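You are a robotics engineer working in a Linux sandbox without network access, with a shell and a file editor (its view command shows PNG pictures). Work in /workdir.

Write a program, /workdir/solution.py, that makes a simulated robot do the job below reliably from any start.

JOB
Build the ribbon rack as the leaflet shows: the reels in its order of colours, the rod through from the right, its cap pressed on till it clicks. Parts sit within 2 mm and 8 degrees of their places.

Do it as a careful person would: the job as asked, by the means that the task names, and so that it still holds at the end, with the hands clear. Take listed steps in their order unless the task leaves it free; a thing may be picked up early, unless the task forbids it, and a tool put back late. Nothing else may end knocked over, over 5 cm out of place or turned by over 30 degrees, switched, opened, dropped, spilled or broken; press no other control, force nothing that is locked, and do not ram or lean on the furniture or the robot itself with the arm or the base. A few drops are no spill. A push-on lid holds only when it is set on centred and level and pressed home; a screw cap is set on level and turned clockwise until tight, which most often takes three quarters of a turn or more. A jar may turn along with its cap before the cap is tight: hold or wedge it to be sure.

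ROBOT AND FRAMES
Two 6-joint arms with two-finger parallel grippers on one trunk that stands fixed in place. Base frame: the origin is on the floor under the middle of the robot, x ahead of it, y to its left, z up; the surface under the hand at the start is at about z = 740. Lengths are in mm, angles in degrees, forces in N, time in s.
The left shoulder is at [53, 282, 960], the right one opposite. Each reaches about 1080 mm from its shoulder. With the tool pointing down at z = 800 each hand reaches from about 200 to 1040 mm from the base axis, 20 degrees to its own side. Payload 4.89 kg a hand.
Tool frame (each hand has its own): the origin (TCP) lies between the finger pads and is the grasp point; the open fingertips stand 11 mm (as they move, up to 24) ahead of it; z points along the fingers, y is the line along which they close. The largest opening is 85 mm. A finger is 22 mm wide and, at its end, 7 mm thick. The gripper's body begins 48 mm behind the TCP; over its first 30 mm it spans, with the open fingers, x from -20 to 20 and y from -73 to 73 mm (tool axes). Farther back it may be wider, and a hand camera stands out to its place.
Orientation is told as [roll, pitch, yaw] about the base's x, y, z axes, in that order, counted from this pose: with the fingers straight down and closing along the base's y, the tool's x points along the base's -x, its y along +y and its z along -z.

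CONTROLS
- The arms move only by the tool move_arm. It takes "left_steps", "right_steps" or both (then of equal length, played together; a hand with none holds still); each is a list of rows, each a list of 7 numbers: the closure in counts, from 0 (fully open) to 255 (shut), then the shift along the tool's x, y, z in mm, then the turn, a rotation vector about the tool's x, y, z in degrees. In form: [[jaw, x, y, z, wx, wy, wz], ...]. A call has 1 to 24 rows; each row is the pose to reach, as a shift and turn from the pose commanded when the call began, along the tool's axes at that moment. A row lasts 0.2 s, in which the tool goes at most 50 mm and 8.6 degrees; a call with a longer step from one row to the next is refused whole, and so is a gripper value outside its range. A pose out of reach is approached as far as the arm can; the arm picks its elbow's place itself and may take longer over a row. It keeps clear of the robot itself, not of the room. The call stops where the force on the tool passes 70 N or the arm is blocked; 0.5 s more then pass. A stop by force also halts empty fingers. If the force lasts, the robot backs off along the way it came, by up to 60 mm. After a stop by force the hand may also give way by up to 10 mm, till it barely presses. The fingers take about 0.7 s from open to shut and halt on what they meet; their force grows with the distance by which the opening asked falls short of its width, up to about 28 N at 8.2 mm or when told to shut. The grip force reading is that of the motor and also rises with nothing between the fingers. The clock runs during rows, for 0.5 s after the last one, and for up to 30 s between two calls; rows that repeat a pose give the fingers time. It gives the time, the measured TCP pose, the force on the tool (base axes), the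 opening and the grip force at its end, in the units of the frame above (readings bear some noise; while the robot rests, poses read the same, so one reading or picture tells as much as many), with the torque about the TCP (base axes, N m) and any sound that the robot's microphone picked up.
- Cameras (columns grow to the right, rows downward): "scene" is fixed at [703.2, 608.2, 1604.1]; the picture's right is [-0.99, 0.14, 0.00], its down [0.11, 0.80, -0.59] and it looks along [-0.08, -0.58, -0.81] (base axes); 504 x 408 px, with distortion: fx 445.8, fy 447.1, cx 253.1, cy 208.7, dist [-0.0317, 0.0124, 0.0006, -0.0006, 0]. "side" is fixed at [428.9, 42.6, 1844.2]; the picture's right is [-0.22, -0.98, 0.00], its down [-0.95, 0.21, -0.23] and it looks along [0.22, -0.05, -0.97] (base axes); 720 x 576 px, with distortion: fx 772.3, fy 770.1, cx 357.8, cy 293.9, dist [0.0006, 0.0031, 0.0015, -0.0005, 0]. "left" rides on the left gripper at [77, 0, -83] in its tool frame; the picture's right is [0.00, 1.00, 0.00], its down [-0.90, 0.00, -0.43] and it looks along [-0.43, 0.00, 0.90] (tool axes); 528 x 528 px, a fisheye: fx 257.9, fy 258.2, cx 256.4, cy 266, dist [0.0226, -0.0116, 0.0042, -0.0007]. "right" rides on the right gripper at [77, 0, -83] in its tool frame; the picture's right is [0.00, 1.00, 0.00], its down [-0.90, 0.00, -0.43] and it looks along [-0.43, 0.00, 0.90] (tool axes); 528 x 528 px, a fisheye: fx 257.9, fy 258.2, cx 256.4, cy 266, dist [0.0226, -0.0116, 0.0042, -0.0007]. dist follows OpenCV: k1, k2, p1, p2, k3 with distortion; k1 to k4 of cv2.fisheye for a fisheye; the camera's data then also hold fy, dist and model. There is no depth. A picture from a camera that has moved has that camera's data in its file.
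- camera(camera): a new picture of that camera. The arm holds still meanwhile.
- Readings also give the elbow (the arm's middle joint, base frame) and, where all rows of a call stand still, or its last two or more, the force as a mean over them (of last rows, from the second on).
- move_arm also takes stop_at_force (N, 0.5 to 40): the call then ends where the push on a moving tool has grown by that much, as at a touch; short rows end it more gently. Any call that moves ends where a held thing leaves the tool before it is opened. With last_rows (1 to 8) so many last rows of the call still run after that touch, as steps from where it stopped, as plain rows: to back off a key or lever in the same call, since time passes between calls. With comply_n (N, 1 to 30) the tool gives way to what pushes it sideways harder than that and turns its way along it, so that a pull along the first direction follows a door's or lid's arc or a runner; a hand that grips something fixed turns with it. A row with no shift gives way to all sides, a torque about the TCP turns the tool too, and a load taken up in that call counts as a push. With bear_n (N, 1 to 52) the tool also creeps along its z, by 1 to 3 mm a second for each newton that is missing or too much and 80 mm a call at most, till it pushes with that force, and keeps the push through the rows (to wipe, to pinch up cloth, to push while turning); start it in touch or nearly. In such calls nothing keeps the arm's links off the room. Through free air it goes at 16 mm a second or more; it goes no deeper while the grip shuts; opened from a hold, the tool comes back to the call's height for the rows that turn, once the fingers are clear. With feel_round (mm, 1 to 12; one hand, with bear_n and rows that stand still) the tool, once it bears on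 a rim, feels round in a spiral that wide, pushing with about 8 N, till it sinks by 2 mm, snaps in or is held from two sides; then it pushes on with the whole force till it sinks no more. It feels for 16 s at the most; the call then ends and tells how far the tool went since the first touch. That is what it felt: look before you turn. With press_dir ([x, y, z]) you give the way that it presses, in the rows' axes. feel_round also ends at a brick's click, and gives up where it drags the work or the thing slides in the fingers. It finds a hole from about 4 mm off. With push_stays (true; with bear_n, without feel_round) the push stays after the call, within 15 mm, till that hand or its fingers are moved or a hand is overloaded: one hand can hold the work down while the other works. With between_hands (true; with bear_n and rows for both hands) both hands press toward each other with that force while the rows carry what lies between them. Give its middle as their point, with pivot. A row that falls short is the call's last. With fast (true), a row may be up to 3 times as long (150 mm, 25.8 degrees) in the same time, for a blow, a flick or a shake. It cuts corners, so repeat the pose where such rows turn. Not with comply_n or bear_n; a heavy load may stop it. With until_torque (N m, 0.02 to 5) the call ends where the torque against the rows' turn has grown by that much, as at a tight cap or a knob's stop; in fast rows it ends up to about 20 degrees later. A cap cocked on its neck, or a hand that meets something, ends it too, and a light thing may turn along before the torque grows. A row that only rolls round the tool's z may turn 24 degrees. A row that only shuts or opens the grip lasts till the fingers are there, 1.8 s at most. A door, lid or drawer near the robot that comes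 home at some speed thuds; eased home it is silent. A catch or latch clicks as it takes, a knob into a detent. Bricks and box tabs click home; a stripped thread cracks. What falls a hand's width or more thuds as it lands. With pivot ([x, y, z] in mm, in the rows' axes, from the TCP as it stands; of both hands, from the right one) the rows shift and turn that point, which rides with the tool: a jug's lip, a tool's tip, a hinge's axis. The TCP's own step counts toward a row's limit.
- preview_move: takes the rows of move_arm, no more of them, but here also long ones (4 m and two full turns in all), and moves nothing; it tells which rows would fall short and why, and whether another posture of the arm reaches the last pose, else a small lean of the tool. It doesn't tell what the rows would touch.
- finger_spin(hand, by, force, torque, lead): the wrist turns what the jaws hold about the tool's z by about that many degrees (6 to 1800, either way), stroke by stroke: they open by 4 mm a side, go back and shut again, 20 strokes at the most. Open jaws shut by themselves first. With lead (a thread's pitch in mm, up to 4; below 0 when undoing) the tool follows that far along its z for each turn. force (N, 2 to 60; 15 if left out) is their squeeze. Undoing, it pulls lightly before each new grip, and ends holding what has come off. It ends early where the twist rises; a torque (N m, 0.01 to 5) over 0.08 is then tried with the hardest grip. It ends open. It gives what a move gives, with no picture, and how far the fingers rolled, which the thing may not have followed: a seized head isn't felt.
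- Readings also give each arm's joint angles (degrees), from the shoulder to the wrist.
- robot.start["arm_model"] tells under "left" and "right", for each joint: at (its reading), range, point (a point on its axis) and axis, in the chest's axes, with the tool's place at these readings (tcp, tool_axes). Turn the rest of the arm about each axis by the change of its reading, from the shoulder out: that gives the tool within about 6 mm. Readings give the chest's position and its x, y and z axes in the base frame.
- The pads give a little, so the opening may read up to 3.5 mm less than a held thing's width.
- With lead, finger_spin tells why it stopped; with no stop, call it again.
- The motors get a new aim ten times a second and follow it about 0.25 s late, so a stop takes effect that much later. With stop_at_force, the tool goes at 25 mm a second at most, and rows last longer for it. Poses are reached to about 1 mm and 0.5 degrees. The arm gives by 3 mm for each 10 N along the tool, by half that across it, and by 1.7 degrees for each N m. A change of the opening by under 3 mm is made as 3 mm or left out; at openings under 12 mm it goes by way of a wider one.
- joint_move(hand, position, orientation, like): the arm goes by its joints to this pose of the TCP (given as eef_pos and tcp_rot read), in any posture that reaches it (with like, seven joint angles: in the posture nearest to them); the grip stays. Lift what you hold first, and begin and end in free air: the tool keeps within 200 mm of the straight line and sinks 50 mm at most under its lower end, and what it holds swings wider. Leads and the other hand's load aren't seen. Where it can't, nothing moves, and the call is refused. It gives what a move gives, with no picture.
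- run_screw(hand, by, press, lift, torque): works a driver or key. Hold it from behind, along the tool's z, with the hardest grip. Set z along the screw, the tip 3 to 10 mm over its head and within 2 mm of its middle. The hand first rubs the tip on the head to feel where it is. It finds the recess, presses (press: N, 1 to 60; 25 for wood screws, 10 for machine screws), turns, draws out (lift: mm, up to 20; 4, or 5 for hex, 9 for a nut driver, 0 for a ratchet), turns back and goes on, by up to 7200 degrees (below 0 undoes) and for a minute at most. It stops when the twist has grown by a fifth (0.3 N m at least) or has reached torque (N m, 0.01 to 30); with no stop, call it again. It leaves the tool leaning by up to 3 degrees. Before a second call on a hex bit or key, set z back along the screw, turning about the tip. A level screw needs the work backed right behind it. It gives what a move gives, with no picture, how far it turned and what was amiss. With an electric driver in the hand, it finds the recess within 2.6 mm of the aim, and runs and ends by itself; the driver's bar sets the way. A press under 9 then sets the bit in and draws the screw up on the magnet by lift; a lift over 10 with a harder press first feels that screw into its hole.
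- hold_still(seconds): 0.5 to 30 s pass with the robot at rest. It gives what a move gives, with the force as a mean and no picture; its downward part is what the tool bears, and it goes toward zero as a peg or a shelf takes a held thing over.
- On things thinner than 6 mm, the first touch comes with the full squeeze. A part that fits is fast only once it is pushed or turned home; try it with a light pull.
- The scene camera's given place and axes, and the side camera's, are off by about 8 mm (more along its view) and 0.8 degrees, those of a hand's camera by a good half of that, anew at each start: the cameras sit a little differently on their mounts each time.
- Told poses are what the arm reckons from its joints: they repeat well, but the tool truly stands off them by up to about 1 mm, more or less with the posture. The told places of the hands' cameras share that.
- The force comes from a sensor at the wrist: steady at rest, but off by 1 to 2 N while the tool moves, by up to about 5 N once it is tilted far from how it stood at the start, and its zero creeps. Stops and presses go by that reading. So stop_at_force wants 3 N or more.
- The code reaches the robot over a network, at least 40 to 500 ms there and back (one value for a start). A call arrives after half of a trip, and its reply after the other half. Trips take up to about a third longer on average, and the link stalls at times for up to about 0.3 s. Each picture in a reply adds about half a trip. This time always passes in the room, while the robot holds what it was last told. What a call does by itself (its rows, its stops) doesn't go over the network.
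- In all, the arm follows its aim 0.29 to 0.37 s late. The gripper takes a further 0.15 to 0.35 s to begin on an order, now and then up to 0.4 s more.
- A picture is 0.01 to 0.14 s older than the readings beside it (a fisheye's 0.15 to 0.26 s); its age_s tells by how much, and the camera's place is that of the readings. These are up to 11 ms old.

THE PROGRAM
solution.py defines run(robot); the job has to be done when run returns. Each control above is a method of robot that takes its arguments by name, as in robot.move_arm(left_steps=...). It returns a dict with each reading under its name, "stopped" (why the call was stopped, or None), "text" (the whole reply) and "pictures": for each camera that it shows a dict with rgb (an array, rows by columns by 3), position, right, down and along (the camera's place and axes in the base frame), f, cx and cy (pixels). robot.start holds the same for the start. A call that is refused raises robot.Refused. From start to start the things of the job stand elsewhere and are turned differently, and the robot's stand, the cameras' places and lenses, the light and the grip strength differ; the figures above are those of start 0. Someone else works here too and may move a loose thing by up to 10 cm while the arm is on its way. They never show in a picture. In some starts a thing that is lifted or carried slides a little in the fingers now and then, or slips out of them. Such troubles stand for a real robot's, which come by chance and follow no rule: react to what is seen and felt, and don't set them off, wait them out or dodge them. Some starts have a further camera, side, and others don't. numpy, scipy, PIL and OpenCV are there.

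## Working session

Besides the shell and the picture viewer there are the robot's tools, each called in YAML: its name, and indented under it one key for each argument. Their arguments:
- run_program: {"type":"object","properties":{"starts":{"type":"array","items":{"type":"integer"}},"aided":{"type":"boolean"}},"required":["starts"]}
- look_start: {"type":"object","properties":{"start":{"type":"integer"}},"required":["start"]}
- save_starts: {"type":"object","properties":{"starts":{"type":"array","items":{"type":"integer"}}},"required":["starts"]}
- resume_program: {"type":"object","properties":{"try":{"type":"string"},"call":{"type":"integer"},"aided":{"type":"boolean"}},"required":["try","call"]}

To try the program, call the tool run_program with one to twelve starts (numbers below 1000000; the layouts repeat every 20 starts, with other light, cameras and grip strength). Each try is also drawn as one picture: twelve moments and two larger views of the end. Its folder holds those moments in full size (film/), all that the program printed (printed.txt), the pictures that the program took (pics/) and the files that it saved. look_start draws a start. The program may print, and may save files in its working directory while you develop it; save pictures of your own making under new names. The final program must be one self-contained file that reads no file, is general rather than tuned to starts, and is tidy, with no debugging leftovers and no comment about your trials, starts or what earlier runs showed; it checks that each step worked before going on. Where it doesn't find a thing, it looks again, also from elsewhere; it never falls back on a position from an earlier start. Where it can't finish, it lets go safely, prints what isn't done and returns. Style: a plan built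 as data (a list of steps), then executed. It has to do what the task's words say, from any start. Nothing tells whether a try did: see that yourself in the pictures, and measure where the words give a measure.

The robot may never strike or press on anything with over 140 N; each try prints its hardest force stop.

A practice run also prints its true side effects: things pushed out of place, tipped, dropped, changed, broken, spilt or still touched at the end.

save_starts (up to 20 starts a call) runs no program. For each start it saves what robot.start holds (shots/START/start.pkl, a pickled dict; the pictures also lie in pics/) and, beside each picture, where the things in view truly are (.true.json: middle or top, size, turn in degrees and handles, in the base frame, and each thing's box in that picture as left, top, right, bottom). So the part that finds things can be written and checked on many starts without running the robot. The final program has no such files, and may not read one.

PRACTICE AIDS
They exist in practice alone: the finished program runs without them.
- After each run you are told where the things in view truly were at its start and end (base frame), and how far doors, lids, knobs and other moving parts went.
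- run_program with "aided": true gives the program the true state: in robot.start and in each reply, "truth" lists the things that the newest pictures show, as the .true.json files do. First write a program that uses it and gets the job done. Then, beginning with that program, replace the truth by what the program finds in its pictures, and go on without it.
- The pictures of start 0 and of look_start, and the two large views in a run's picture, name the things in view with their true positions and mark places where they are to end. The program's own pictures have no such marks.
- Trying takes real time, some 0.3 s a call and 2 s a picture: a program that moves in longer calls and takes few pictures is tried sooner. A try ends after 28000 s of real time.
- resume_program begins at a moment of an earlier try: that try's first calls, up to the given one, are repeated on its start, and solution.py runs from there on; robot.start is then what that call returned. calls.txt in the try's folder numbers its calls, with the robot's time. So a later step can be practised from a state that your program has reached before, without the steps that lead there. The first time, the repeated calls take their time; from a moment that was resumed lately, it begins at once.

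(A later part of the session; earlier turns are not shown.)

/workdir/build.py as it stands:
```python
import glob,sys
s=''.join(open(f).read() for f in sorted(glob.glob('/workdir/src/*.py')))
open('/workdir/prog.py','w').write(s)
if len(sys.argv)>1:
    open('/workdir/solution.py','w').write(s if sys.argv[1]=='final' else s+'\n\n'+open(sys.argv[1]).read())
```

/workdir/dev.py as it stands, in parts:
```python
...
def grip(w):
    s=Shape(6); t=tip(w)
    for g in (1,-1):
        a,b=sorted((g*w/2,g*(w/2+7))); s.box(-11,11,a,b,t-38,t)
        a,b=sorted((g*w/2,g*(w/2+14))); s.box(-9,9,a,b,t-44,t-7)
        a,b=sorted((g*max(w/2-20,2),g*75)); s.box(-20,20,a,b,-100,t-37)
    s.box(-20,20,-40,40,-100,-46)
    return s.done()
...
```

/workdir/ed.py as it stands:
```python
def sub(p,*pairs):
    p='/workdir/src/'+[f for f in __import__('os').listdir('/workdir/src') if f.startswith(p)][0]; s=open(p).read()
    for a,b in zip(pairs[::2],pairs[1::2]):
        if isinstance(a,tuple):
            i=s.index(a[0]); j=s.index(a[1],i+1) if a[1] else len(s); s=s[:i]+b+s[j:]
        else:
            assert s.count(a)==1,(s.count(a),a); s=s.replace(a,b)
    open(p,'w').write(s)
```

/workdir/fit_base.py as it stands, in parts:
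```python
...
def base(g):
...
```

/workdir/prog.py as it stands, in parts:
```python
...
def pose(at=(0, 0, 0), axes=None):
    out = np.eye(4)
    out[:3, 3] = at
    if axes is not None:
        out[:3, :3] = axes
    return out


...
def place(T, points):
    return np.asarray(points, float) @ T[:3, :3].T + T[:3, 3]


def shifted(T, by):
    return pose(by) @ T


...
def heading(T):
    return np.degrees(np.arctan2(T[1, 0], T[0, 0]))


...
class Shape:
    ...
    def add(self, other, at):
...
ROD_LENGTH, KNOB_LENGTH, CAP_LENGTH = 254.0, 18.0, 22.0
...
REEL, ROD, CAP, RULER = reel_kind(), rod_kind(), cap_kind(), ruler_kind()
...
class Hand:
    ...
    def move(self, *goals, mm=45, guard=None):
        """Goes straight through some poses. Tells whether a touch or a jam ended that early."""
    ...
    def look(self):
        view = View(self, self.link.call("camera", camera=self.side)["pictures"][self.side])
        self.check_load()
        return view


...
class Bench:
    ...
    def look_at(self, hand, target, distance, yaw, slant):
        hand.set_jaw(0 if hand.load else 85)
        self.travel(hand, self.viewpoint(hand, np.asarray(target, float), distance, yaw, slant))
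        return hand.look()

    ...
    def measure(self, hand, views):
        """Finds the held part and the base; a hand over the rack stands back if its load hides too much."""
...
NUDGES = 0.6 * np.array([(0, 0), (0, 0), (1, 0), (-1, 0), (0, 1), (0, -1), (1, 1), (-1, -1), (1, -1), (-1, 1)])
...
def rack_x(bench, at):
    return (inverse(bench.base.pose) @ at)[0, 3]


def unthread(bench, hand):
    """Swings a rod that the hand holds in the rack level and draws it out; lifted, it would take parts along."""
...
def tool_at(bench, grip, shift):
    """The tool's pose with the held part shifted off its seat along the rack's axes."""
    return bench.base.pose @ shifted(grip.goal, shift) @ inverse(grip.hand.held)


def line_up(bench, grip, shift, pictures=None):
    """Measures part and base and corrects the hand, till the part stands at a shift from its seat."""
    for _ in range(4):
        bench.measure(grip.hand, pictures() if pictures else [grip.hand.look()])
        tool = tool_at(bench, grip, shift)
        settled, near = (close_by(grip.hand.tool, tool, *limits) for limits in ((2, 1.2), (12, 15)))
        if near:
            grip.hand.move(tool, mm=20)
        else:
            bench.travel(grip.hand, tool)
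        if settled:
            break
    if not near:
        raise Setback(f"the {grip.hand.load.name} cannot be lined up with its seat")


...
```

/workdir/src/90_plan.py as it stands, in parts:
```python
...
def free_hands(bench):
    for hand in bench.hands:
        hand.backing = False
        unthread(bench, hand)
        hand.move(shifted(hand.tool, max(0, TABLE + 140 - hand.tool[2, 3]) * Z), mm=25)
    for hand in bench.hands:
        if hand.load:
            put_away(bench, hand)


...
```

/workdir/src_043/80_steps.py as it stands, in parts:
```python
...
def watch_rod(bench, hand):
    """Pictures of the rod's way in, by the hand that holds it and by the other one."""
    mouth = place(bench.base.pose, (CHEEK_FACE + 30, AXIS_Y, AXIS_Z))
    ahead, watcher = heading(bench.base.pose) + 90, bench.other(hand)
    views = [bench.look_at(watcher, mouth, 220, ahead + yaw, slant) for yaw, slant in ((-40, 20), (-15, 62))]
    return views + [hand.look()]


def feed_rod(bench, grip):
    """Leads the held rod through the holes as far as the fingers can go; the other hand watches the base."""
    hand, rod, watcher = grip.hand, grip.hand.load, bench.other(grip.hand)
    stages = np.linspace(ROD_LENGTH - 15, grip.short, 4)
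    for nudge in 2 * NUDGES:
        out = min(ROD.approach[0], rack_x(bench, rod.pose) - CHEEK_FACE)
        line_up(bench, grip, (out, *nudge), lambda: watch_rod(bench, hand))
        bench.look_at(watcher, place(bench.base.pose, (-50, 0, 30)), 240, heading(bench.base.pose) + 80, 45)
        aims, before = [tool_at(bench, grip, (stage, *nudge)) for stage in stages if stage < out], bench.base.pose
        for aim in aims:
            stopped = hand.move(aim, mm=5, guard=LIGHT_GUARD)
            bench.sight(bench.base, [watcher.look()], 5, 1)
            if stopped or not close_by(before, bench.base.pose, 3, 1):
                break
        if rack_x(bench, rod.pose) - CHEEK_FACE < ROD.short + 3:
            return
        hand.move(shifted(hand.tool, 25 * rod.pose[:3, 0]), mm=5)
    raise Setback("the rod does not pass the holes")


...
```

```bash
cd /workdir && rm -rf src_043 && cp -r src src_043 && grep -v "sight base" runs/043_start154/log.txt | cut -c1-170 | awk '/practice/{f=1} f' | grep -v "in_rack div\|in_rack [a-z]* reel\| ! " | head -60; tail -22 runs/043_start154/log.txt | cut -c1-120
```

```text
[343 864s] PRINT rod: the rod has left the right hand
[348 877s]   in_rack rod 1 q0.50 n23 [15.4 -0.1 -0. ]
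[348 877s]   search rod 1 views rests 1.53[ 702. -384.  751.] 1.00[ 697. -179.  789.] 0.56[ 702. -385.  751.]
[350 884s]   in_rack rod 2 q0.48 n22 [15.5 -0.1 -0. ]
[350 884s]   search rod 2 views rests 1.70[ 702. -384.  752.] 0.93[ 697. -179.  789.] 0.53[ 702. -385.  754.]
[350 884s]   find rod True 
[350 884s] STEP rod cpu 20
[350 884s]   grip rod w8+18 right c1.4 t6/4 s88
[353 900s]   sight rod m1.67 q0.69 n71 moved[-0.6 -3.8  0. ] 0.1deg cpu0.1 
[355 904s]   sight rod m1.54 q0.87 n67 moved[0.4 0.4 0.2] 0.1deg cpu0.1 
[356 906s]   fingers right 0 -> 7.7
[357 911s]   unthread [[1.0, -0.0, -0.0], [386.97, 15.04, 49.38]]
[359 915s]   held rod m1.17 q0.70 n38 moved[  0.1  -2.2 -33.6] 11.5deg cpu0.1  w 7.7
[361 920s]   fingers right 14 -> 14.4
[363 922s]   sight rod m1.55 q0.68 n71 moved[-0.5  3.7 -0.1] 0.0deg cpu0.1 
[369 937s]   in_rack left cheek 2 q0.87 n83 [-0.2  0.1 -0. ]
[379 962s]   in_rack right cheek 2 q0.78 n80 [-0.   0.3 -0. ]
[379 962s]   grip rod w8+18 right c1.5 t2/0 s88
[381 973s]   sight rod m1.50 q0.56 n61 moved[ 2.  -1.7  0.1] 1.0deg cpu0.2 
[383 977s]   sight rod m1.24 q0.65 n56 moved[-1.6  7.1 -0. ] 0.8deg cpu0.1 
[384 979s]   grip rod w8+18 right c1.5 t5/4 s88
[386 985s]   sight rod m1.47 q0.57 n59 moved[-0.2 -6.9  0.1] 0.2deg cpu0.1 
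[386 985s]   grip rod w8+18 right c1.7 t15/0 s88
[388 992s]   sight rod m1.46 q0.65 n54 moved[ 0.2 -0.1  0. ] 0.1deg cpu0.1 
[390 996s]   sight rod m1.48 q0.67 n56 moved[-0.2 -0.3 -0. ] 0.1deg cpu0.1 
[391 998s]   fingers right 0 -> 8.0
[391 998s]   unthread [[1.0, -0.01, 0.03], [89.27, -247.24, 12.55]]
[397 1010s]   held rod m1.10 q0.60 n131 moved[-0.  -0.3 -1.1] 0.3deg cpu0.4  w 8.0
[403 1020s]   held rod m1.16 q0.66 n144 moved[-0.   0.9 -0.4] 0.1deg cpu0.4  w 7.7
[415 1043s]   fingers right 14 -> 14.4
[426 1071s]   in_rack rod 2 q0.94 n47 [ 0.4 -0.   0. ]
[426 1071s] STEP cap cpu 52
[426 1071s]   grip cap w22+18 left c8.2 t49/41 s0
[431 1093s]   sight cap m2.12 q0.98 n48 moved[ 0.3  0.4 -0.1] 0.0deg cpu0.1 
[433 1097s]   sight cap m1.70 q0.86 n31 moved[-1.4  0.7  0.4] 0.0deg cpu0.1 
[434 1099s]   fingers left 0 -> 20.8
[440 1117s]   held cap m1.75 q0.90 n18 moved[-0.  -0.2 -2.2] 0.0deg cpu0.1  w 20.8
[442 1120s]   held cap m1.59 q0.75 n15 moved[-0.1  0.1  0.2] 0.1deg cpu0.1  w 20.8
[445 1127s]   fingers left 28 -> 28.2
[451 1139s]   in_rack cap 2 q0.97 n56 [-2.   0.2  0.1]
[471 1180s]   in_rack cap 2 q0.89 n50 [-0.4  0.1  0. ]
[471 1180s] STEP ruler cpu 60
[471 1180s]   grip ruler w18+18 right c2.5 t0/5 s4
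[474 1196s]   sight ruler m2.33 q1.00 n144 moved[0.8 0.3 0.2] 0.1deg cpu0.2 
[476 1200s]   sight ruler m2.29 q1.00 n106 moved[0.1 0.3 0.2] 0.1deg cpu0.2 
[477 1202s]   fingers right 0 -> 17.9
[479 1205s]   held ruler m1.51 q0.99 n84 moved[-0.1  0.1  0.1] 0.6deg cpu0.2  w 17.9
[482 1212s]   fingers right 24 -> 23.7
[484 1214s]   in_rack ruler 1 q0.99 n143 [-0.2  0.4  0.1]
[484 1214s] STEP centring rod and reels cpu 66
[489 1228s]   in_rack cap 2 q0.91 n50 [-0.3  0.1  0.1]
[496 1247s]   fingers left 51 -> 53.8
[498 1250s]   fingers left 64 -> 64.0
[508 1275s] STEP the last check cpu 72
[513 1288s]   in_rack cap 2 q0.91 n51 [-0.3  0.   0.1]
[513 1288s]   in_rack left cheek 2 q0.88 n82 [-0.1  0.1  0.1]
[517 1296s]   in_rack ruler 2 q0.91 n335 [-0.4  0.2  0.3]
[522 1311s]   in_rack rod 2 q0.95 n37 [-0.1 -0.   0. ]
[522 1311s]   in_rack right cheek 2 q0.77 n74 [-0.2 -0.1 -0. ]
[525 1322s] PRINT the rack is built
[513 1288s]   in_rack cap 2 q0.91 n51 [-0.3  0.   0.1]
[513 1288s]   in_rack left cheek 2 q0.88 n82 [-0.1  0.1  0.1]
[513 1288s]   in_rack divider 1 2 q0.90 n73 [0.3 0.1 0.1]
[513 1288s]   in_rack divider 2 2 q0.91 n75 [0.4 0.1 0.1]
[513 1288s]   in_rack red reel 2 q0.89 n118 [0.  0.1 0.3]
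[513 1288s]   in_rack orange reel 2 q0.88 n114 [ 0.4 -0.   0.1]
[517 1296s]   sight base m1.50 q0.77 n1889 moved[0.2 0.2 0.2] 0.1deg cpu0.9 
[517 1296s]   in_rack ruler 2 q0.91 n335 [-0.4  0.2  0.3]
[517 1296s]   in_rack divider 3 2 q0.96 n77 [ 0.1 -0.1 -0.1]
[517 1296s]   in_rack divider 4 2 q0.96 n77 [ 0.4 -0.1 -0.1]
[517 1296s]   in_rack yellow reel 2 q0.74 n92 [ 0.5 -0.1 -0.1]
[517 1296s]   in_rack green reel 2 q0.91 n128 [ 0.4 -0.  -0.1]
[517 1296s]   in_rack blue reel 2 q0.88 n100 [ 0.  -0.2 -0.2]
[522 1311s]   sight base m1.53 q0.81 n1953 moved[0.5 0.3 0.1] 0.2deg cpu0.9 
[522 1311s]   in_rack rod 2 q0.95 n37 [-0.1 -0.   0. ]
[522 1311s]   in_rack right cheek 2 q0.77 n74 [-0.2 -0.1 -0. ]
[522 1311s]   in_rack divider 5 2 q0.98 n93 [ 0.2 -0.1 -0.1]
[522 1311s]   in_rack divider 6 2 q0.83 n73 [-0.6 -0.  -0.1]
[522 1311s]   in_rack purple reel 2 q0.89 n116 [1.  0.  0.2]
[522 1311s]   in_rack pink reel 2 q0.82 n109 [ 1.  -0.2  0.1]
[525 1322s] PRINT the rack is built
[525 1322s] END cpu 81 rss 219
```

resume_program:
  try: "041_start152"
  call: 334

```text
start 152: the program ran to its end; ended at 1350 s after 204 calls; force stops 0; side effects: none; picture: runs/044_start152/film.png
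truly, at the start (base frame, mm): rack base middle [769.0, -13.0, 758.0], turned 79.0 degrees; end cheek middle [836.0, 351.0, 784.0], turned -71.0 degrees; divider middle [736.0, 365.0, 778.0], turned -71.0 degrees; divider middle [751.0, 321.0, 778.0], turned -71.0 degrees; divider middle [781.0, 234.0, 778.0], turned -71.0 degrees; divider middle [821.0, 394.0, 778.0], turned -71.0 degrees; divider middle [851.0, 307.0, 778.0], turned -71.0 degrees; divider middle [867.0, 264.0, 778.0], turned -71.0 degrees; end cheek middle [766.0, 278.0, 784.0], turned -71.0 degrees; ribbon reel middle [716.0, -308.0, 751.0], turned -105.0 degrees; ribbon reel middle [893.0, -175.0, 751.0], turned 177.0 degrees; ribbon reel middle [675.0, -429.0, 751.0], turned 26.0 degrees; ribbon reel middle [806.0, -201.0, 751.0], turned 71.0 degrees; ribbon reel middle [767.0, -389.0, 751.0], turned -174.0 degrees; ribbon reel middle [911.0, -315.0, 751.0], turned 75.0 degrees; ribbon reel middle [535.0, -220.0, 751.0], turned 139.0 degrees
truly, at the end (base frame, mm): rack base middle [745.0, -1.0, 758.0], turned -101.0 degrees; end cheek middle [735.0, -114.0, 787.0], turned -101.0 degrees; divider middle [748.0, -50.0, 781.0], turned -101.0 degrees; divider middle [755.0, -19.0, 781.0], turned -101.0 degrees; divider middle [774.0, 74.0, 781.0], turned -101.0 degrees; divider middle [742.0, -81.0, 781.0], turned -102.0 degrees; divider middle [761.0, 12.0, 781.0], turned -101.0 degrees; divider middle [767.0, 44.0, 781.0], turned -101.0 degrees; end cheek middle [780.0, 107.0, 787.0], turned -101.0 degrees; ribbon reel middle [776.0, 90.0, 789.0], turned 169.0 degrees; ribbon reel middle [770.0, 59.0, 790.0], turned -11.0 degrees; ribbon reel middle [764.0, 27.0, 789.0], turned -11.0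 degrees; ribbon reel middle [758.0, -3.0, 790.0], turned -11.0 degrees; ribbon reel middle [751.0, -34.0, 789.0], turned 169.0 degrees; ribbon reel middle [745.0, -67.0, 789.0], turned 169.0 degrees; ribbon reel middle [738.0, -97.0, 789.0], turned 169.0 degrees
rod: the rod has left the right hand
the rack is built
```

resume_program:
  try: "041_start156"
  call: 353

```text
start 156: the program ran to its end; ended at 2768 s after 612 calls; force stops 0; side effects: rr rod on the floor; picture: runs/045_start156/film.png
truly, at the start (base frame, mm): rack base middle [716.0, 22.0, 758.0], turned -91.0 degrees; end cheek middle [628.0, 320.0, 784.0], turned -65.0 degrees; divider middle [527.0, 324.0, 778.0], turned -65.0 degrees; divider middle [546.0, 282.0, 778.0], turned -65.0 degrees; divider middle [585.0, 199.0, 778.0], turned -65.0 degrees; divider middle [609.0, 362.0, 778.0], turned -65.0 degrees; divider middle [647.0, 278.0, 778.0], turned -65.0 degrees; divider middle [667.0, 237.0, 778.0], turned -65.0 degrees; end cheek middle [566.0, 240.0, 784.0], turned -65.0 degrees; ribbon reel middle [800.0, -356.0, 751.0], turned 28.0 degrees; ribbon reel middle [792.0, -205.0, 751.0], turned -11.0 degrees; ribbon reel middle [563.0, -418.0, 751.0], turned -164.0 degrees; ribbon reel middle [678.0, -254.0, 751.0], turned 82.0 degrees; ribbon reel middle [758.0, -468.0, 751.0], turned 107.0 degrees; ribbon reel middle [961.0, -281.0, 751.0], turned -89.0 degrees; ribbon reel middle [551.0, -160.0, 751.0], turned -174.0 degrees
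truly, at the end (base frame, mm): rack base middle [733.0, -7.0, 758.0], turned -95.0 degrees; end cheek middle [-174.0, 143.0, 50.0], turned 177.0 degrees; divider middle [750.0, -204.0, 742.0], turned 28.0 degrees; divider middle [745.0, -26.0, 781.0], turned -95.0 degrees; divider middle [754.0, 70.0, 781.0], turned -95.0 degrees; divider middle [639.0, -179.0, 742.0], turned 40.0 degrees; divider middle [748.0, 7.0, 781.0], turned -95.0 degrees; divider middle [751.0, 39.0, 781.0], turned -95.0 degrees; end cheek middle [756.0, 103.0, 787.0], turned -95.0 degrees; ribbon reel middle [755.0, 85.0, 789.0], turned -5.0 degrees; ribbon reel middle [752.0, 54.0, 790.0], turned 175.0 degrees; ribbon reel middle [749.0, 23.0, 789.0], turned 175.0 degrees; ribbon reel middle [746.0, -8.0, 789.0], turned -5.0 degrees; ribbon reel middle [731.0, -56.0, 782.0], turned -126.0 degrees; ribbon reel middle [580.0, -210.0, 751.0], turned -157.0 degrees; ribbon reel middle [626.0, -97.0, 751.0], turned -118.0 degrees
rod: the rod does not show in the fingers
rod: the right cheek does not sit in its place
right cheek: the right cheek does not go into its seat
right cheek: the right cheek is not where it was
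right cheek: the right cheek does not go into its seat
right cheek: the right cheek has left the right hand
right cheek: the divider 6 does not sit in its place
right cheek: the right cheek does not go into its seat
right cheek: the right cheek is not where it was
right cheek: the right cheek has left the left hand
right cheek: the right cheek has left the left hand
right cheek: the base is not where it was
right cheek: the base is nowhere to be seen
right cheek: the base is nowhere to be seen
right cheek: the base is nowhere to be seen
right cheek: the base is nowhere to be seen
right cheek: the base is nowhere to be seen
not done: right cheek, divider 6, rod, cap, ruler, centring rod and reels, the last check
```

resume_program:
  try: "041_start153"
  call: 323

```text
start 153: the program ran to its end; ended at 1501 s after 208 calls; force stops 0; side effects: none; picture: runs/046_start153/film.png
truly, at the start (base frame, mm): rack base middle [597.0, 65.0, 758.0], turned -33.0 degrees; end cheek middle [744.0, 334.0, 784.0], turned -113.0 degrees; divider middle [679.0, 412.0, 778.0], turned -113.0 degrees; divider middle [661.0, 369.0, 778.0], turned -113.0 degrees; divider middle [625.0, 285.0, 778.0], turned -113.0 degrees; divider middle [762.0, 377.0, 778.0], turned -113.0 degrees; divider middle [726.0, 292.0, 778.0], turned -113.0 degrees; divider middle [708.0, 250.0, 778.0], turned -113.0 degrees; end cheek middle [643.0, 327.0, 784.0], turned -113.0 degrees; ribbon reel middle [672.0, -304.0, 751.0], turned 104.0 degrees; ribbon reel middle [760.0, -179.0, 751.0], turned 101.0 degrees; ribbon reel middle [551.0, -473.0, 751.0], turned 68.0 degrees; ribbon reel middle [588.0, -104.0, 751.0], turned 62.0 degrees; ribbon reel middle [646.0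, -416.0, 751.0], turned 130.0 degrees; ribbon reel middle [683.0, -195.0, 751.0], turned 90.0 degrees; ribbon reel middle [577.0, -297.0, 751.0], turned -100.0 degrees
truly, at the end (base frame, mm): rack base middle [685.0, 0.0, 758.0], turned -78.0 degrees; end cheek middle [721.0, -107.0, 787.0], turned -78.0 degrees; divider middle [714.0, -75.0, 781.0], turned -78.0 degrees; divider middle [701.0, -12.0, 781.0], turned -78.0 degrees; divider middle [688.0, 49.0, 781.0], turned -78.0 degrees; divider middle [708.0, -44.0, 781.0], turned -78.0 degrees; divider middle [694.0, 19.0, 781.0], turned -78.0 degrees; divider middle [681.0, 80.0, 781.0], turned -78.0 degrees; end cheek middle [674.0, 113.0, 787.0], turned -78.0 degrees; ribbon reel middle [678.0, 96.0, 790.0], turned 12.0 degrees; ribbon reel middle [684.0, 65.0, 790.0], turned 12.0 degrees; ribbon reel middle [691.0, 34.0, 790.0], turned -168.0 degrees; ribbon reel middle [697.0, 3.0, 790.0], turned 12.0 degrees; ribbon reel middle [704.0, -28.0, 789.0], turned -168.0 degrees; ribbon reel middle [710.0, -59.0, 790.0], turned -168.0 degrees; ribbon reel middle [717.0, -89.0, 790.0], turned 12.0 degrees
rod: the rod has left the right hand
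the rack is built
```

```bash
cd /workdir; cut -c1-170 runs/045_start156/log.txt | awk '/grip rod/{f=1} f' | grep -v "in_rack div\|in_rack [a-z]* reel" | head -70; grep camera runs/045_start156/calls.txt | awk '$1>375 && $1<440 {printf $1" "}'
```

```text
[367 981s]   grip rod w8+18 right c1.7 t0/0 s88
[369 990s]   sight rod m1.62 q0.60 n64 moved[-0.9 -1.6  0. ] 0.3deg cpu0.2 
[371 994s]   sight rod m1.58 q0.70 n64 moved[-1.2  0.2  0. ] 0.6deg cpu0.1 
[372 997s]   fingers right 0 -> 7.6
[372 997s]   unthread [[0.98, -0.18, 0.0], [151.06, 94.77, 20.34]]
[378 1009s]   held rod m1.20 q0.69 n154 moved[ 0.   1.8 -1.5] 0.2deg cpu0.4  w 7.6
[378 1009s]   sight base m1.27 q0.76 n1108 moved[-0.1 -0.   0.5] 0.1deg cpu1.0 
[384 1019s]   held rod m1.18 q0.68 n149 moved[-0.  -0.8  0.1] 0.2deg cpu0.4  w 7.6
[384 1019s]   sight base m1.26 q0.74 n1088 moved[-0.2 -0.1  0.5] 0.1deg cpu1.0 
[389 1028s]   sight base m1.58 q0.79 n911 moved[ 0.1 -0.5 -0.1] 0.1deg cpu0.4 
[391 1032s]   sight base m1.55 q0.79 n903 moved[-0.  -0.1  0.1] 0.1deg cpu0.4 
[392 1038s]   ! practice drop [] ('right', array([ 725.1, -179.7,  805. ]), array([ 0.4,  0.7, -0.1]))
[393 1038s]   sight base m1.53 q0.78 n895 moved[-0.3 -0.3  0.2] 0.1deg cpu0.4 
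[399 1046s]   held rod m1.27 q0.65 n140 moved[ -0.3 -14.3  -2.9] 2.7deg cpu0.4  w 7.6
[399 1046s]   sight base m1.15 q0.65 n955 moved[-0.   0.2  0.9] 0.3deg cpu0.9 
[406 1064s]   held rod m0.83 q0.39 n80 moved[  0.1   2.7 -10.9] 1.3deg cpu0.4  w 7.6
[406 1064s] PRINT rod: the rod does not show in the fingers
[409 1074s]   unthread [[1.0, -0.0, 0.0], [384.45, 11.85, 51.02]]
[414 1086s]   held rod m0.83 q0.60 n28 moved[-0.   0.1  2. ] 4.0deg cpu0.1  w 7.6
[415 1088s]   ! stopped in row 5 (right hand): the force on the tool changed by as much as  [] ('right', array([ 500.1, -304.3,  782.8]), array([0.5, 2. , 1.1]))
[416 1090s]   fingers right 14 -> 13.7
[418 1092s]   sight rod m1.40 q0.63 n59 moved[-0.4  2.  -0. ] 0.1deg cpu0.1 
[418 1092s] STEP rod cpu 18
[423 1106s]   sight base m1.32 q0.64 n1283 moved[-0.5 -0.2 -0.3] 0.1deg cpu0.7 
[423 1106s]   in_rack left cheek 2 q0.93 n96 [-0.2 -0.2 -0.1]
[427 1114s]   sight base m1.32 q0.56 n1138 moved[ 0.1  0.5 -0.2] 0.2deg cpu0.7 
[432 1129s]   sight base m1.43 q0.65 n1305 moved[0.2 0.2 0.1] 0.1deg cpu0.7 
[432 1129s]   in_rack right cheek 2 q0.35 n32 [-1.   0.  -0.1]
[436 1138s]   sight base m1.43 q0.65 n1295 moved[-0.2 -0.3  0.1] 0.1deg cpu0.7 
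[436 1138s]   in_rack right cheek 2 q0.34 n44 [ 2.4 -0.  -0.1]
[436 1138s] PRINT rod: the right cheek does not sit in its place
[440 1144s]   sight base m1.46 q0.68 n575 moved[ 0.2  0.3 -0.2] 0.2deg cpu0.4 
[440 1144s]   in_rack right cheek 1 q0.42 n16 [-0.8 -0.  -0. ]
[440 1144s]   search right cheek 1 views rests 0.76[727. -89. 748.] 0.70[727. -90. 746.] -0.87[724. -89. 740.]
[442 1150s]   sight base m1.40 q0.66 n988 moved[ 0.2 -0.3 -0. ] 0.2deg cpu0.7 
[442 1150s]   in_rack right cheek 2 q0.25 n30 [-1.3 -0.   0. ]
[442 1150s]   search right cheek 2 views rests 0.26[727. -89. 748.] -1.72[730. -81. 739.] -2.02[730. -86. 737.]
[442 1150s]   in_rack right cheek 2 q0.25 n30 [-1.3 -0.   0. ]
[442 1150s]   search right cheek 2 views free 0.26[727. -89. 748.] -8.37[730. -90. 712.] -15.51[727. -91. 764.]
[445 1164s]   sight base m1.41 q0.66 n1510 moved[ 0.1 -0.1  0.1] 0.3deg cpu1.1 
[445 1164s]   in_rack right cheek 3 q0.21 n32 [-3.4  0.   0.1]
[445 1164s]   search right cheek 3 views rests 0.12[727. -89. 748.] -1.71[729. -87. 738.] -2.61[724. -85. 735.]
[445 1164s]   in_rack right cheek 3 q0.21 n32 [-3.4  0.   0.1]
[445 1164s]   search right cheek 3 views free 0.12[727. -89. 748.] -4.67[723. -89. 801.] -9.33[754. -98. 735.]
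[462 1208s]   in_rack right cheek 11 q0.21 n51 [-2.9  0.1  0. ]
[462 1208s]   search right cheek 11 views rests 0.96[ 485. -203.  740.] 0.91[ 501. -213.  740.] 0.89[ 501. -213.  740.]
[462 1208s]   in_rack right cheek 11 q0.21 n51 [-2.9  0.1  0. ]
[462 1208s]   search right cheek 11 views free 1.30[ 501. -196.  742.] 1.27[ 502. -195.  742.] 1.26[ 501. -196.  741.]
[462 1208s]   find right cheek True 
[462 1208s] STEP right cheek cpu 58
[462 1208s]   grip right cheek w48+18 right c8.9 t36/56 s5
[465 1241s]   sight right cheek m1.79 q0.92 n91 moved[-0.5 -0.1 -0.3] 0.7deg cpu0.2 
[467 1245s]   sight right cheek m1.69 q0.87 n86 moved[-0.3 -0.4  0.1] 0.2deg cpu0.1 
[468 1248s]   fingers right 0 -> 48.0
[472 1262s]   held right cheek m1.14 q0.96 n27 moved[ 0.1 -2.  -1. ] 18.9deg cpu0.1  w 48.0
[472 1262s]   sight base m1.12 q0.60 n391 moved[ 0.1 -1.1  0.8] 0.3deg cpu0.4 
[474 1265s]   held right cheek m1.17 q1.00 n28 moved[0.3 0.5 0.5] 0.8deg cpu0.1  w 48.0
[474 1265s]   sight base m1.14 q0.61 n450 moved[ 0.3 -0.4  0.3] 0.3deg cpu0.3 
[476 1270s]   ! stopped in row 11 (right hand): the force on the tool changed by as much as [] ('right', array([725.7, -98. , 816.5]), array([ 0.2, -0.6,  0.3]))
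[478 1272s]   held right cheek m1.00 q0.82 n23 moved[ -0.2 -10.3  -3.6] 2.2deg cpu0.1  w 48.0
[478 1272s]   sight base m1.14 q0.60 n459 moved[0.3 0.  0.1] 0.2deg cpu0.3 
[480 1275s]   held right cheek m1.21 q0.82 n23 moved[-0.3 -5.7 -8.3] 6.5deg cpu0.1  w 48.0
[480 1275s]   sight base m1.18 q0.60 n447 moved[-0.1 -0.9  0.3] 0.3deg cpu0.3 
[482 1277s]   held right cheek m1.25 q0.82 n23 moved[-0.4 -0.  -3.5] 0.7deg cpu0.1  w 48.0
[482 1277s]   sight base m1.08 q0.59 n432 moved[ 0.3 -0.9 -0.1] 0.2deg cpu0.3 
[484 1280s]   held right cheek m1.19 q0.79 n22 moved[-0.1 -0.1 -0.5] 0.2deg cpu0.1  w 48.0
[484 1280s]   sight base m1.09 q0.58 n439 moved[ 0.  -0.6  0.5] 0.2deg cpu0.3 
[486 1285s]   ! stopped in row 10 (right hand): the force on the tool changed by as much as [] ('right', array([728.9, -82.2, 832.3]), array([-0.6,  0.1, -0.6]))
[488 1286s]   held right cheek m1.21 q0.79 n23 moved[-0.2 -0.1 -0. ] 0.2deg cpu0.1  w 48.0
[488 1286s]   sight base m1.08 q0.58 n439 moved[ 0.4 -0.3  0.1] 0.2deg cpu0.3 
377 378 381 383 384 387 389 391 393 396 398 399 403 405 406 414 418 421 423 425 427 430 432 434 436 
```

```bash
cd /workdir && export OMP_NUM_THREADS=1 OPENBLAS_NUM_THREADS=1 && python3 - <<'EOF'
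from ed import sub
sub('70','''        bench.measure(grip.hand, pictures() if pictures else [grip.hand.look()])
''','''        bench.measure(grip.hand, pictures() if pictures else [grip.hand.look()])
        unthread(bench, grip.hand)
''')
sub('80',('    stages = np.linspace(ROD_LENGTH - 15','        for aim in aims:'),'''    stages = np.linspace(ROD_LENGTH - 15, grip.short, 4)
    for nudge in 2 * NUDGES:
        line_up(bench, grip, np.add(ROD.approach, (0, *nudge)), lambda: watch_rod(bench, hand))
        bench.look_at(watcher, place(bench.base.pose, (-50, 0, 30)), 240, heading(bench.base.pose) + 80, 45)
        aims, before = [tool_at(bench, grip, (stage, *nudge)) for stage in stages], bench.base.pose
''','''        hand.move(shifted(hand.tool, 25 * rod.pose[:3, 0]), mm=5)
''','''        unthread(bench, hand)
''')
EOF
python3 build.py tail_dev.py && sed -n '/^def feed_rod/,/^def upright/p' src/80_steps.py; grep -h -B3 -A12 "STEP rod" runs/0{16,32,38}_start*/log.txt | grep -c "stopped in row"; for f in runs/0{16,18,25,32,38,41}_start*/log.txt; do awk '/STEP rod/{f=1} /STEP cap/{f=0} f' $f | grep -c "stopped in row"; done | tr '\n' ' '
```

```text
def feed_rod(bench, grip):
    """Leads the held rod through the holes as far as the fingers can go; the other hand watches the base."""
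    hand, rod, watcher = grip.hand, grip.hand.load, bench.other(grip.hand)
    stages = np.linspace(ROD_LENGTH - 15, grip.short, 4)
    for nudge in 2 * NUDGES:
        line_up(bench, grip, np.add(ROD.approach, (0, *nudge)), lambda: watch_rod(bench, hand))
        bench.look_at(watcher, place(bench.base.pose, (-50, 0, 30)), 240, heading(bench.base.pose) + 80, 45)
        aims, before = [tool_at(bench, grip, (stage, *nudge)) for stage in stages], bench.base.pose
        for aim in aims:
            stopped = hand.move(aim, mm=5, guard=LIGHT_GUARD)
            bench.sight(bench.base, [watcher.look()], 5, 1)
            if stopped or not close_by(before, bench.base.pose, 3, 1):
                break
        if rack_x(bench, rod.pose) - CHEEK_FACE < ROD.short + 3:
            return
        unthread(bench, hand)
    raise Setback("the rod does not pass the holes")


def upright(bench, hand, x, z):
3
0 0 0 0 0 0 0 0 0 0 0 0 0 0 0 0 0 0 0 0 0 0 0 0 0 1 0 1 0 0 1 0 0 1 0 0 0 0 0 0 0 0 0 0 0 0 0 0 11 0 0 0 0 
```

```bash
cd /workdir && export OMP_NUM_THREADS=1 OPENBLAS_NUM_THREADS=1 && python3 - <<'EOF'
from ed import sub
sub('80','rack_x(bench, rod.pose) + KNOB_LENGTH + 12))','rack_x(bench, rod.pose) + KNOB_LENGTH + 30))')
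EOF
python3 build.py tail_dev.py
```

```text
(no output)
```

resume_program:
  try: "041_start156"
  call: 353

```text
start 156: the program ran to its end; ended at 1422 s after 193 calls; force stops 0; side effects: none; picture: runs/047_start156/film.png
truly, at the start (base frame, mm): rack base middle [716.0, 22.0, 758.0], turned -91.0 degrees; end cheek middle [628.0, 320.0, 784.0], turned -65.0 degrees; divider middle [527.0, 324.0, 778.0], turned -65.0 degrees; divider middle [546.0, 282.0, 778.0], turned -65.0 degrees; divider middle [585.0, 199.0, 778.0], turned -65.0 degrees; divider middle [609.0, 362.0, 778.0], turned -65.0 degrees; divider middle [647.0, 278.0, 778.0], turned -65.0 degrees; divider middle [667.0, 237.0, 778.0], turned -65.0 degrees; end cheek middle [566.0, 240.0, 784.0], turned -65.0 degrees; ribbon reel middle [800.0, -356.0, 751.0], turned 28.0 degrees; ribbon reel middle [792.0, -205.0, 751.0], turned -11.0 degrees; ribbon reel middle [563.0, -418.0, 751.0], turned -164.0 degrees; ribbon reel middle [678.0, -254.0, 751.0], turned 82.0 degrees; ribbon reel middle [758.0, -468.0, 751.0], turned 107.0 degrees; ribbon reel middle [961.0, -281.0, 751.0], turned -89.0 degrees; ribbon reel middle [551.0, -160.0, 751.0], turned -174.0 degrees
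truly, at the end (base frame, mm): rack base middle [716.0, 23.0, 758.0], turned -91.0 degrees; end cheek middle [727.0, -91.0, 787.0], turned -91.0 degrees; divider middle [728.0, -25.0, 781.0], turned -91.0 degrees; divider middle [728.0, 6.0, 781.0], turned -91.0 degrees; divider middle [730.0, 101.0, 781.0], turned -91.0 degrees; divider middle [728.0, -57.0, 781.0], turned -91.0 degrees; divider middle [729.0, 38.0, 781.0], turned -91.0 degrees; divider middle [729.0, 70.0, 781.0], turned -91.0 degrees; end cheek middle [730.0, 135.0, 787.0], turned -91.0 degrees; ribbon reel middle [730.0, 118.0, 789.0], turned -1.0 degrees; ribbon reel middle [730.0, 86.0, 790.0], turned 179.0 degrees; ribbon reel middle [729.0, 55.0, 790.0], turned 179.0 degrees; ribbon reel middle [729.0, 23.0, 789.0], turned -1.0 degrees; ribbon reel middle [728.0, -8.0, 790.0], turned -1.0 degrees; ribbon reel middle [728.0, -41.0, 789.0], turned -1.0 degrees; ribbon reel middle [727.0, -72.0, 789.0], turned 179.0 degrees
the rack is built
```

```bash
cd /workdir && export OMP_NUM_THREADS=1 OPENBLAS_NUM_THREADS=1 && rm -rf src_047 && cp -r src src_047 && cut -c1-150 runs/047_start156/log.txt | awk '/practice/{f=1} /STEP cap/{f=0} f' | grep -v "sight base" | head; python3 build.py final && wc -l solution.py && awk 'length>120' solution.py | wc -l; grep -n "open(\|cfg\|pickle\|truth" solution.py; head -32 solution.py
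```

```text
[392 1039s]   ! practice drop [] ('right', array([ 725. , -178.8,  802.5]), array([ 0.5,  0.5, -0.1]))
[395 1049s]   unthread [[1.0, 0.0, 0.0], [384.25, 12.62, 48.94]]
[400 1055s]   held rod m1.20 q0.73 n158 moved[-0.1 -7.  -1.2] 2.6deg cpu0.4  w 7.6
[400 1055s]   unthread [[1.0, 0.0, -0.04], [390.91, 12.51, 43.35]]
[406 1066s]   held rod m1.22 q0.69 n176 moved[-0.  -2.2 -0.5] 0.2deg cpu0.4  w 7.6
[406 1066s]   unthread [[1.0, 0.0, -0.01], [385.71, 13.3, 48.54]]
[412 1077s]   held rod m1.18 q0.66 n160 moved[0.1 2.7 0.8] 0.0deg cpu0.4  w 7.6
[412 1077s]   unthread [[1.0, -0.01, 0.0], [381.97, 12.62, 49.45]]
[424 1101s]   fingers right 14 -> 14.4
[435 1131s]   in_rack rod 2 q0.96 n45 [ 0.2  0.  -0. ]
2337 solution.py
0
638:    def open(self):
"""Builds the ribbon rack: cheeks, dividers, reels, rod, cap and ruler.

Each part has a known shape. It is found by fitting that shape to the hand
cameras' pictures, taken with a grip that also suits its seat, measured in the
fingers beside the rack, and let in under a force guard. A part that is not
where it was, or that leaves the fingers, is searched for and taken again.
The job itself is the list PLAN at the end of the file.
"""
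import collections
import contextlib
import functools
import itertools
import re
from dataclasses import dataclass, field, replace

import cv2
import numpy as np
from numpy.linalg import norm
from scipy.ndimage import maximum_filter1d
from scipy.optimize import least_squares, linear_sum_assignment
from scipy.spatial.transform import Rotation

TABLE = 740.0


class Setback(Exception):
    """Something did not go as planned; the step may be tried again."""


# --------------------------------------------------------------------------
# Poses (4 x 4 matrices, mm and degrees)
# --------------------------------------------------------------------------
```

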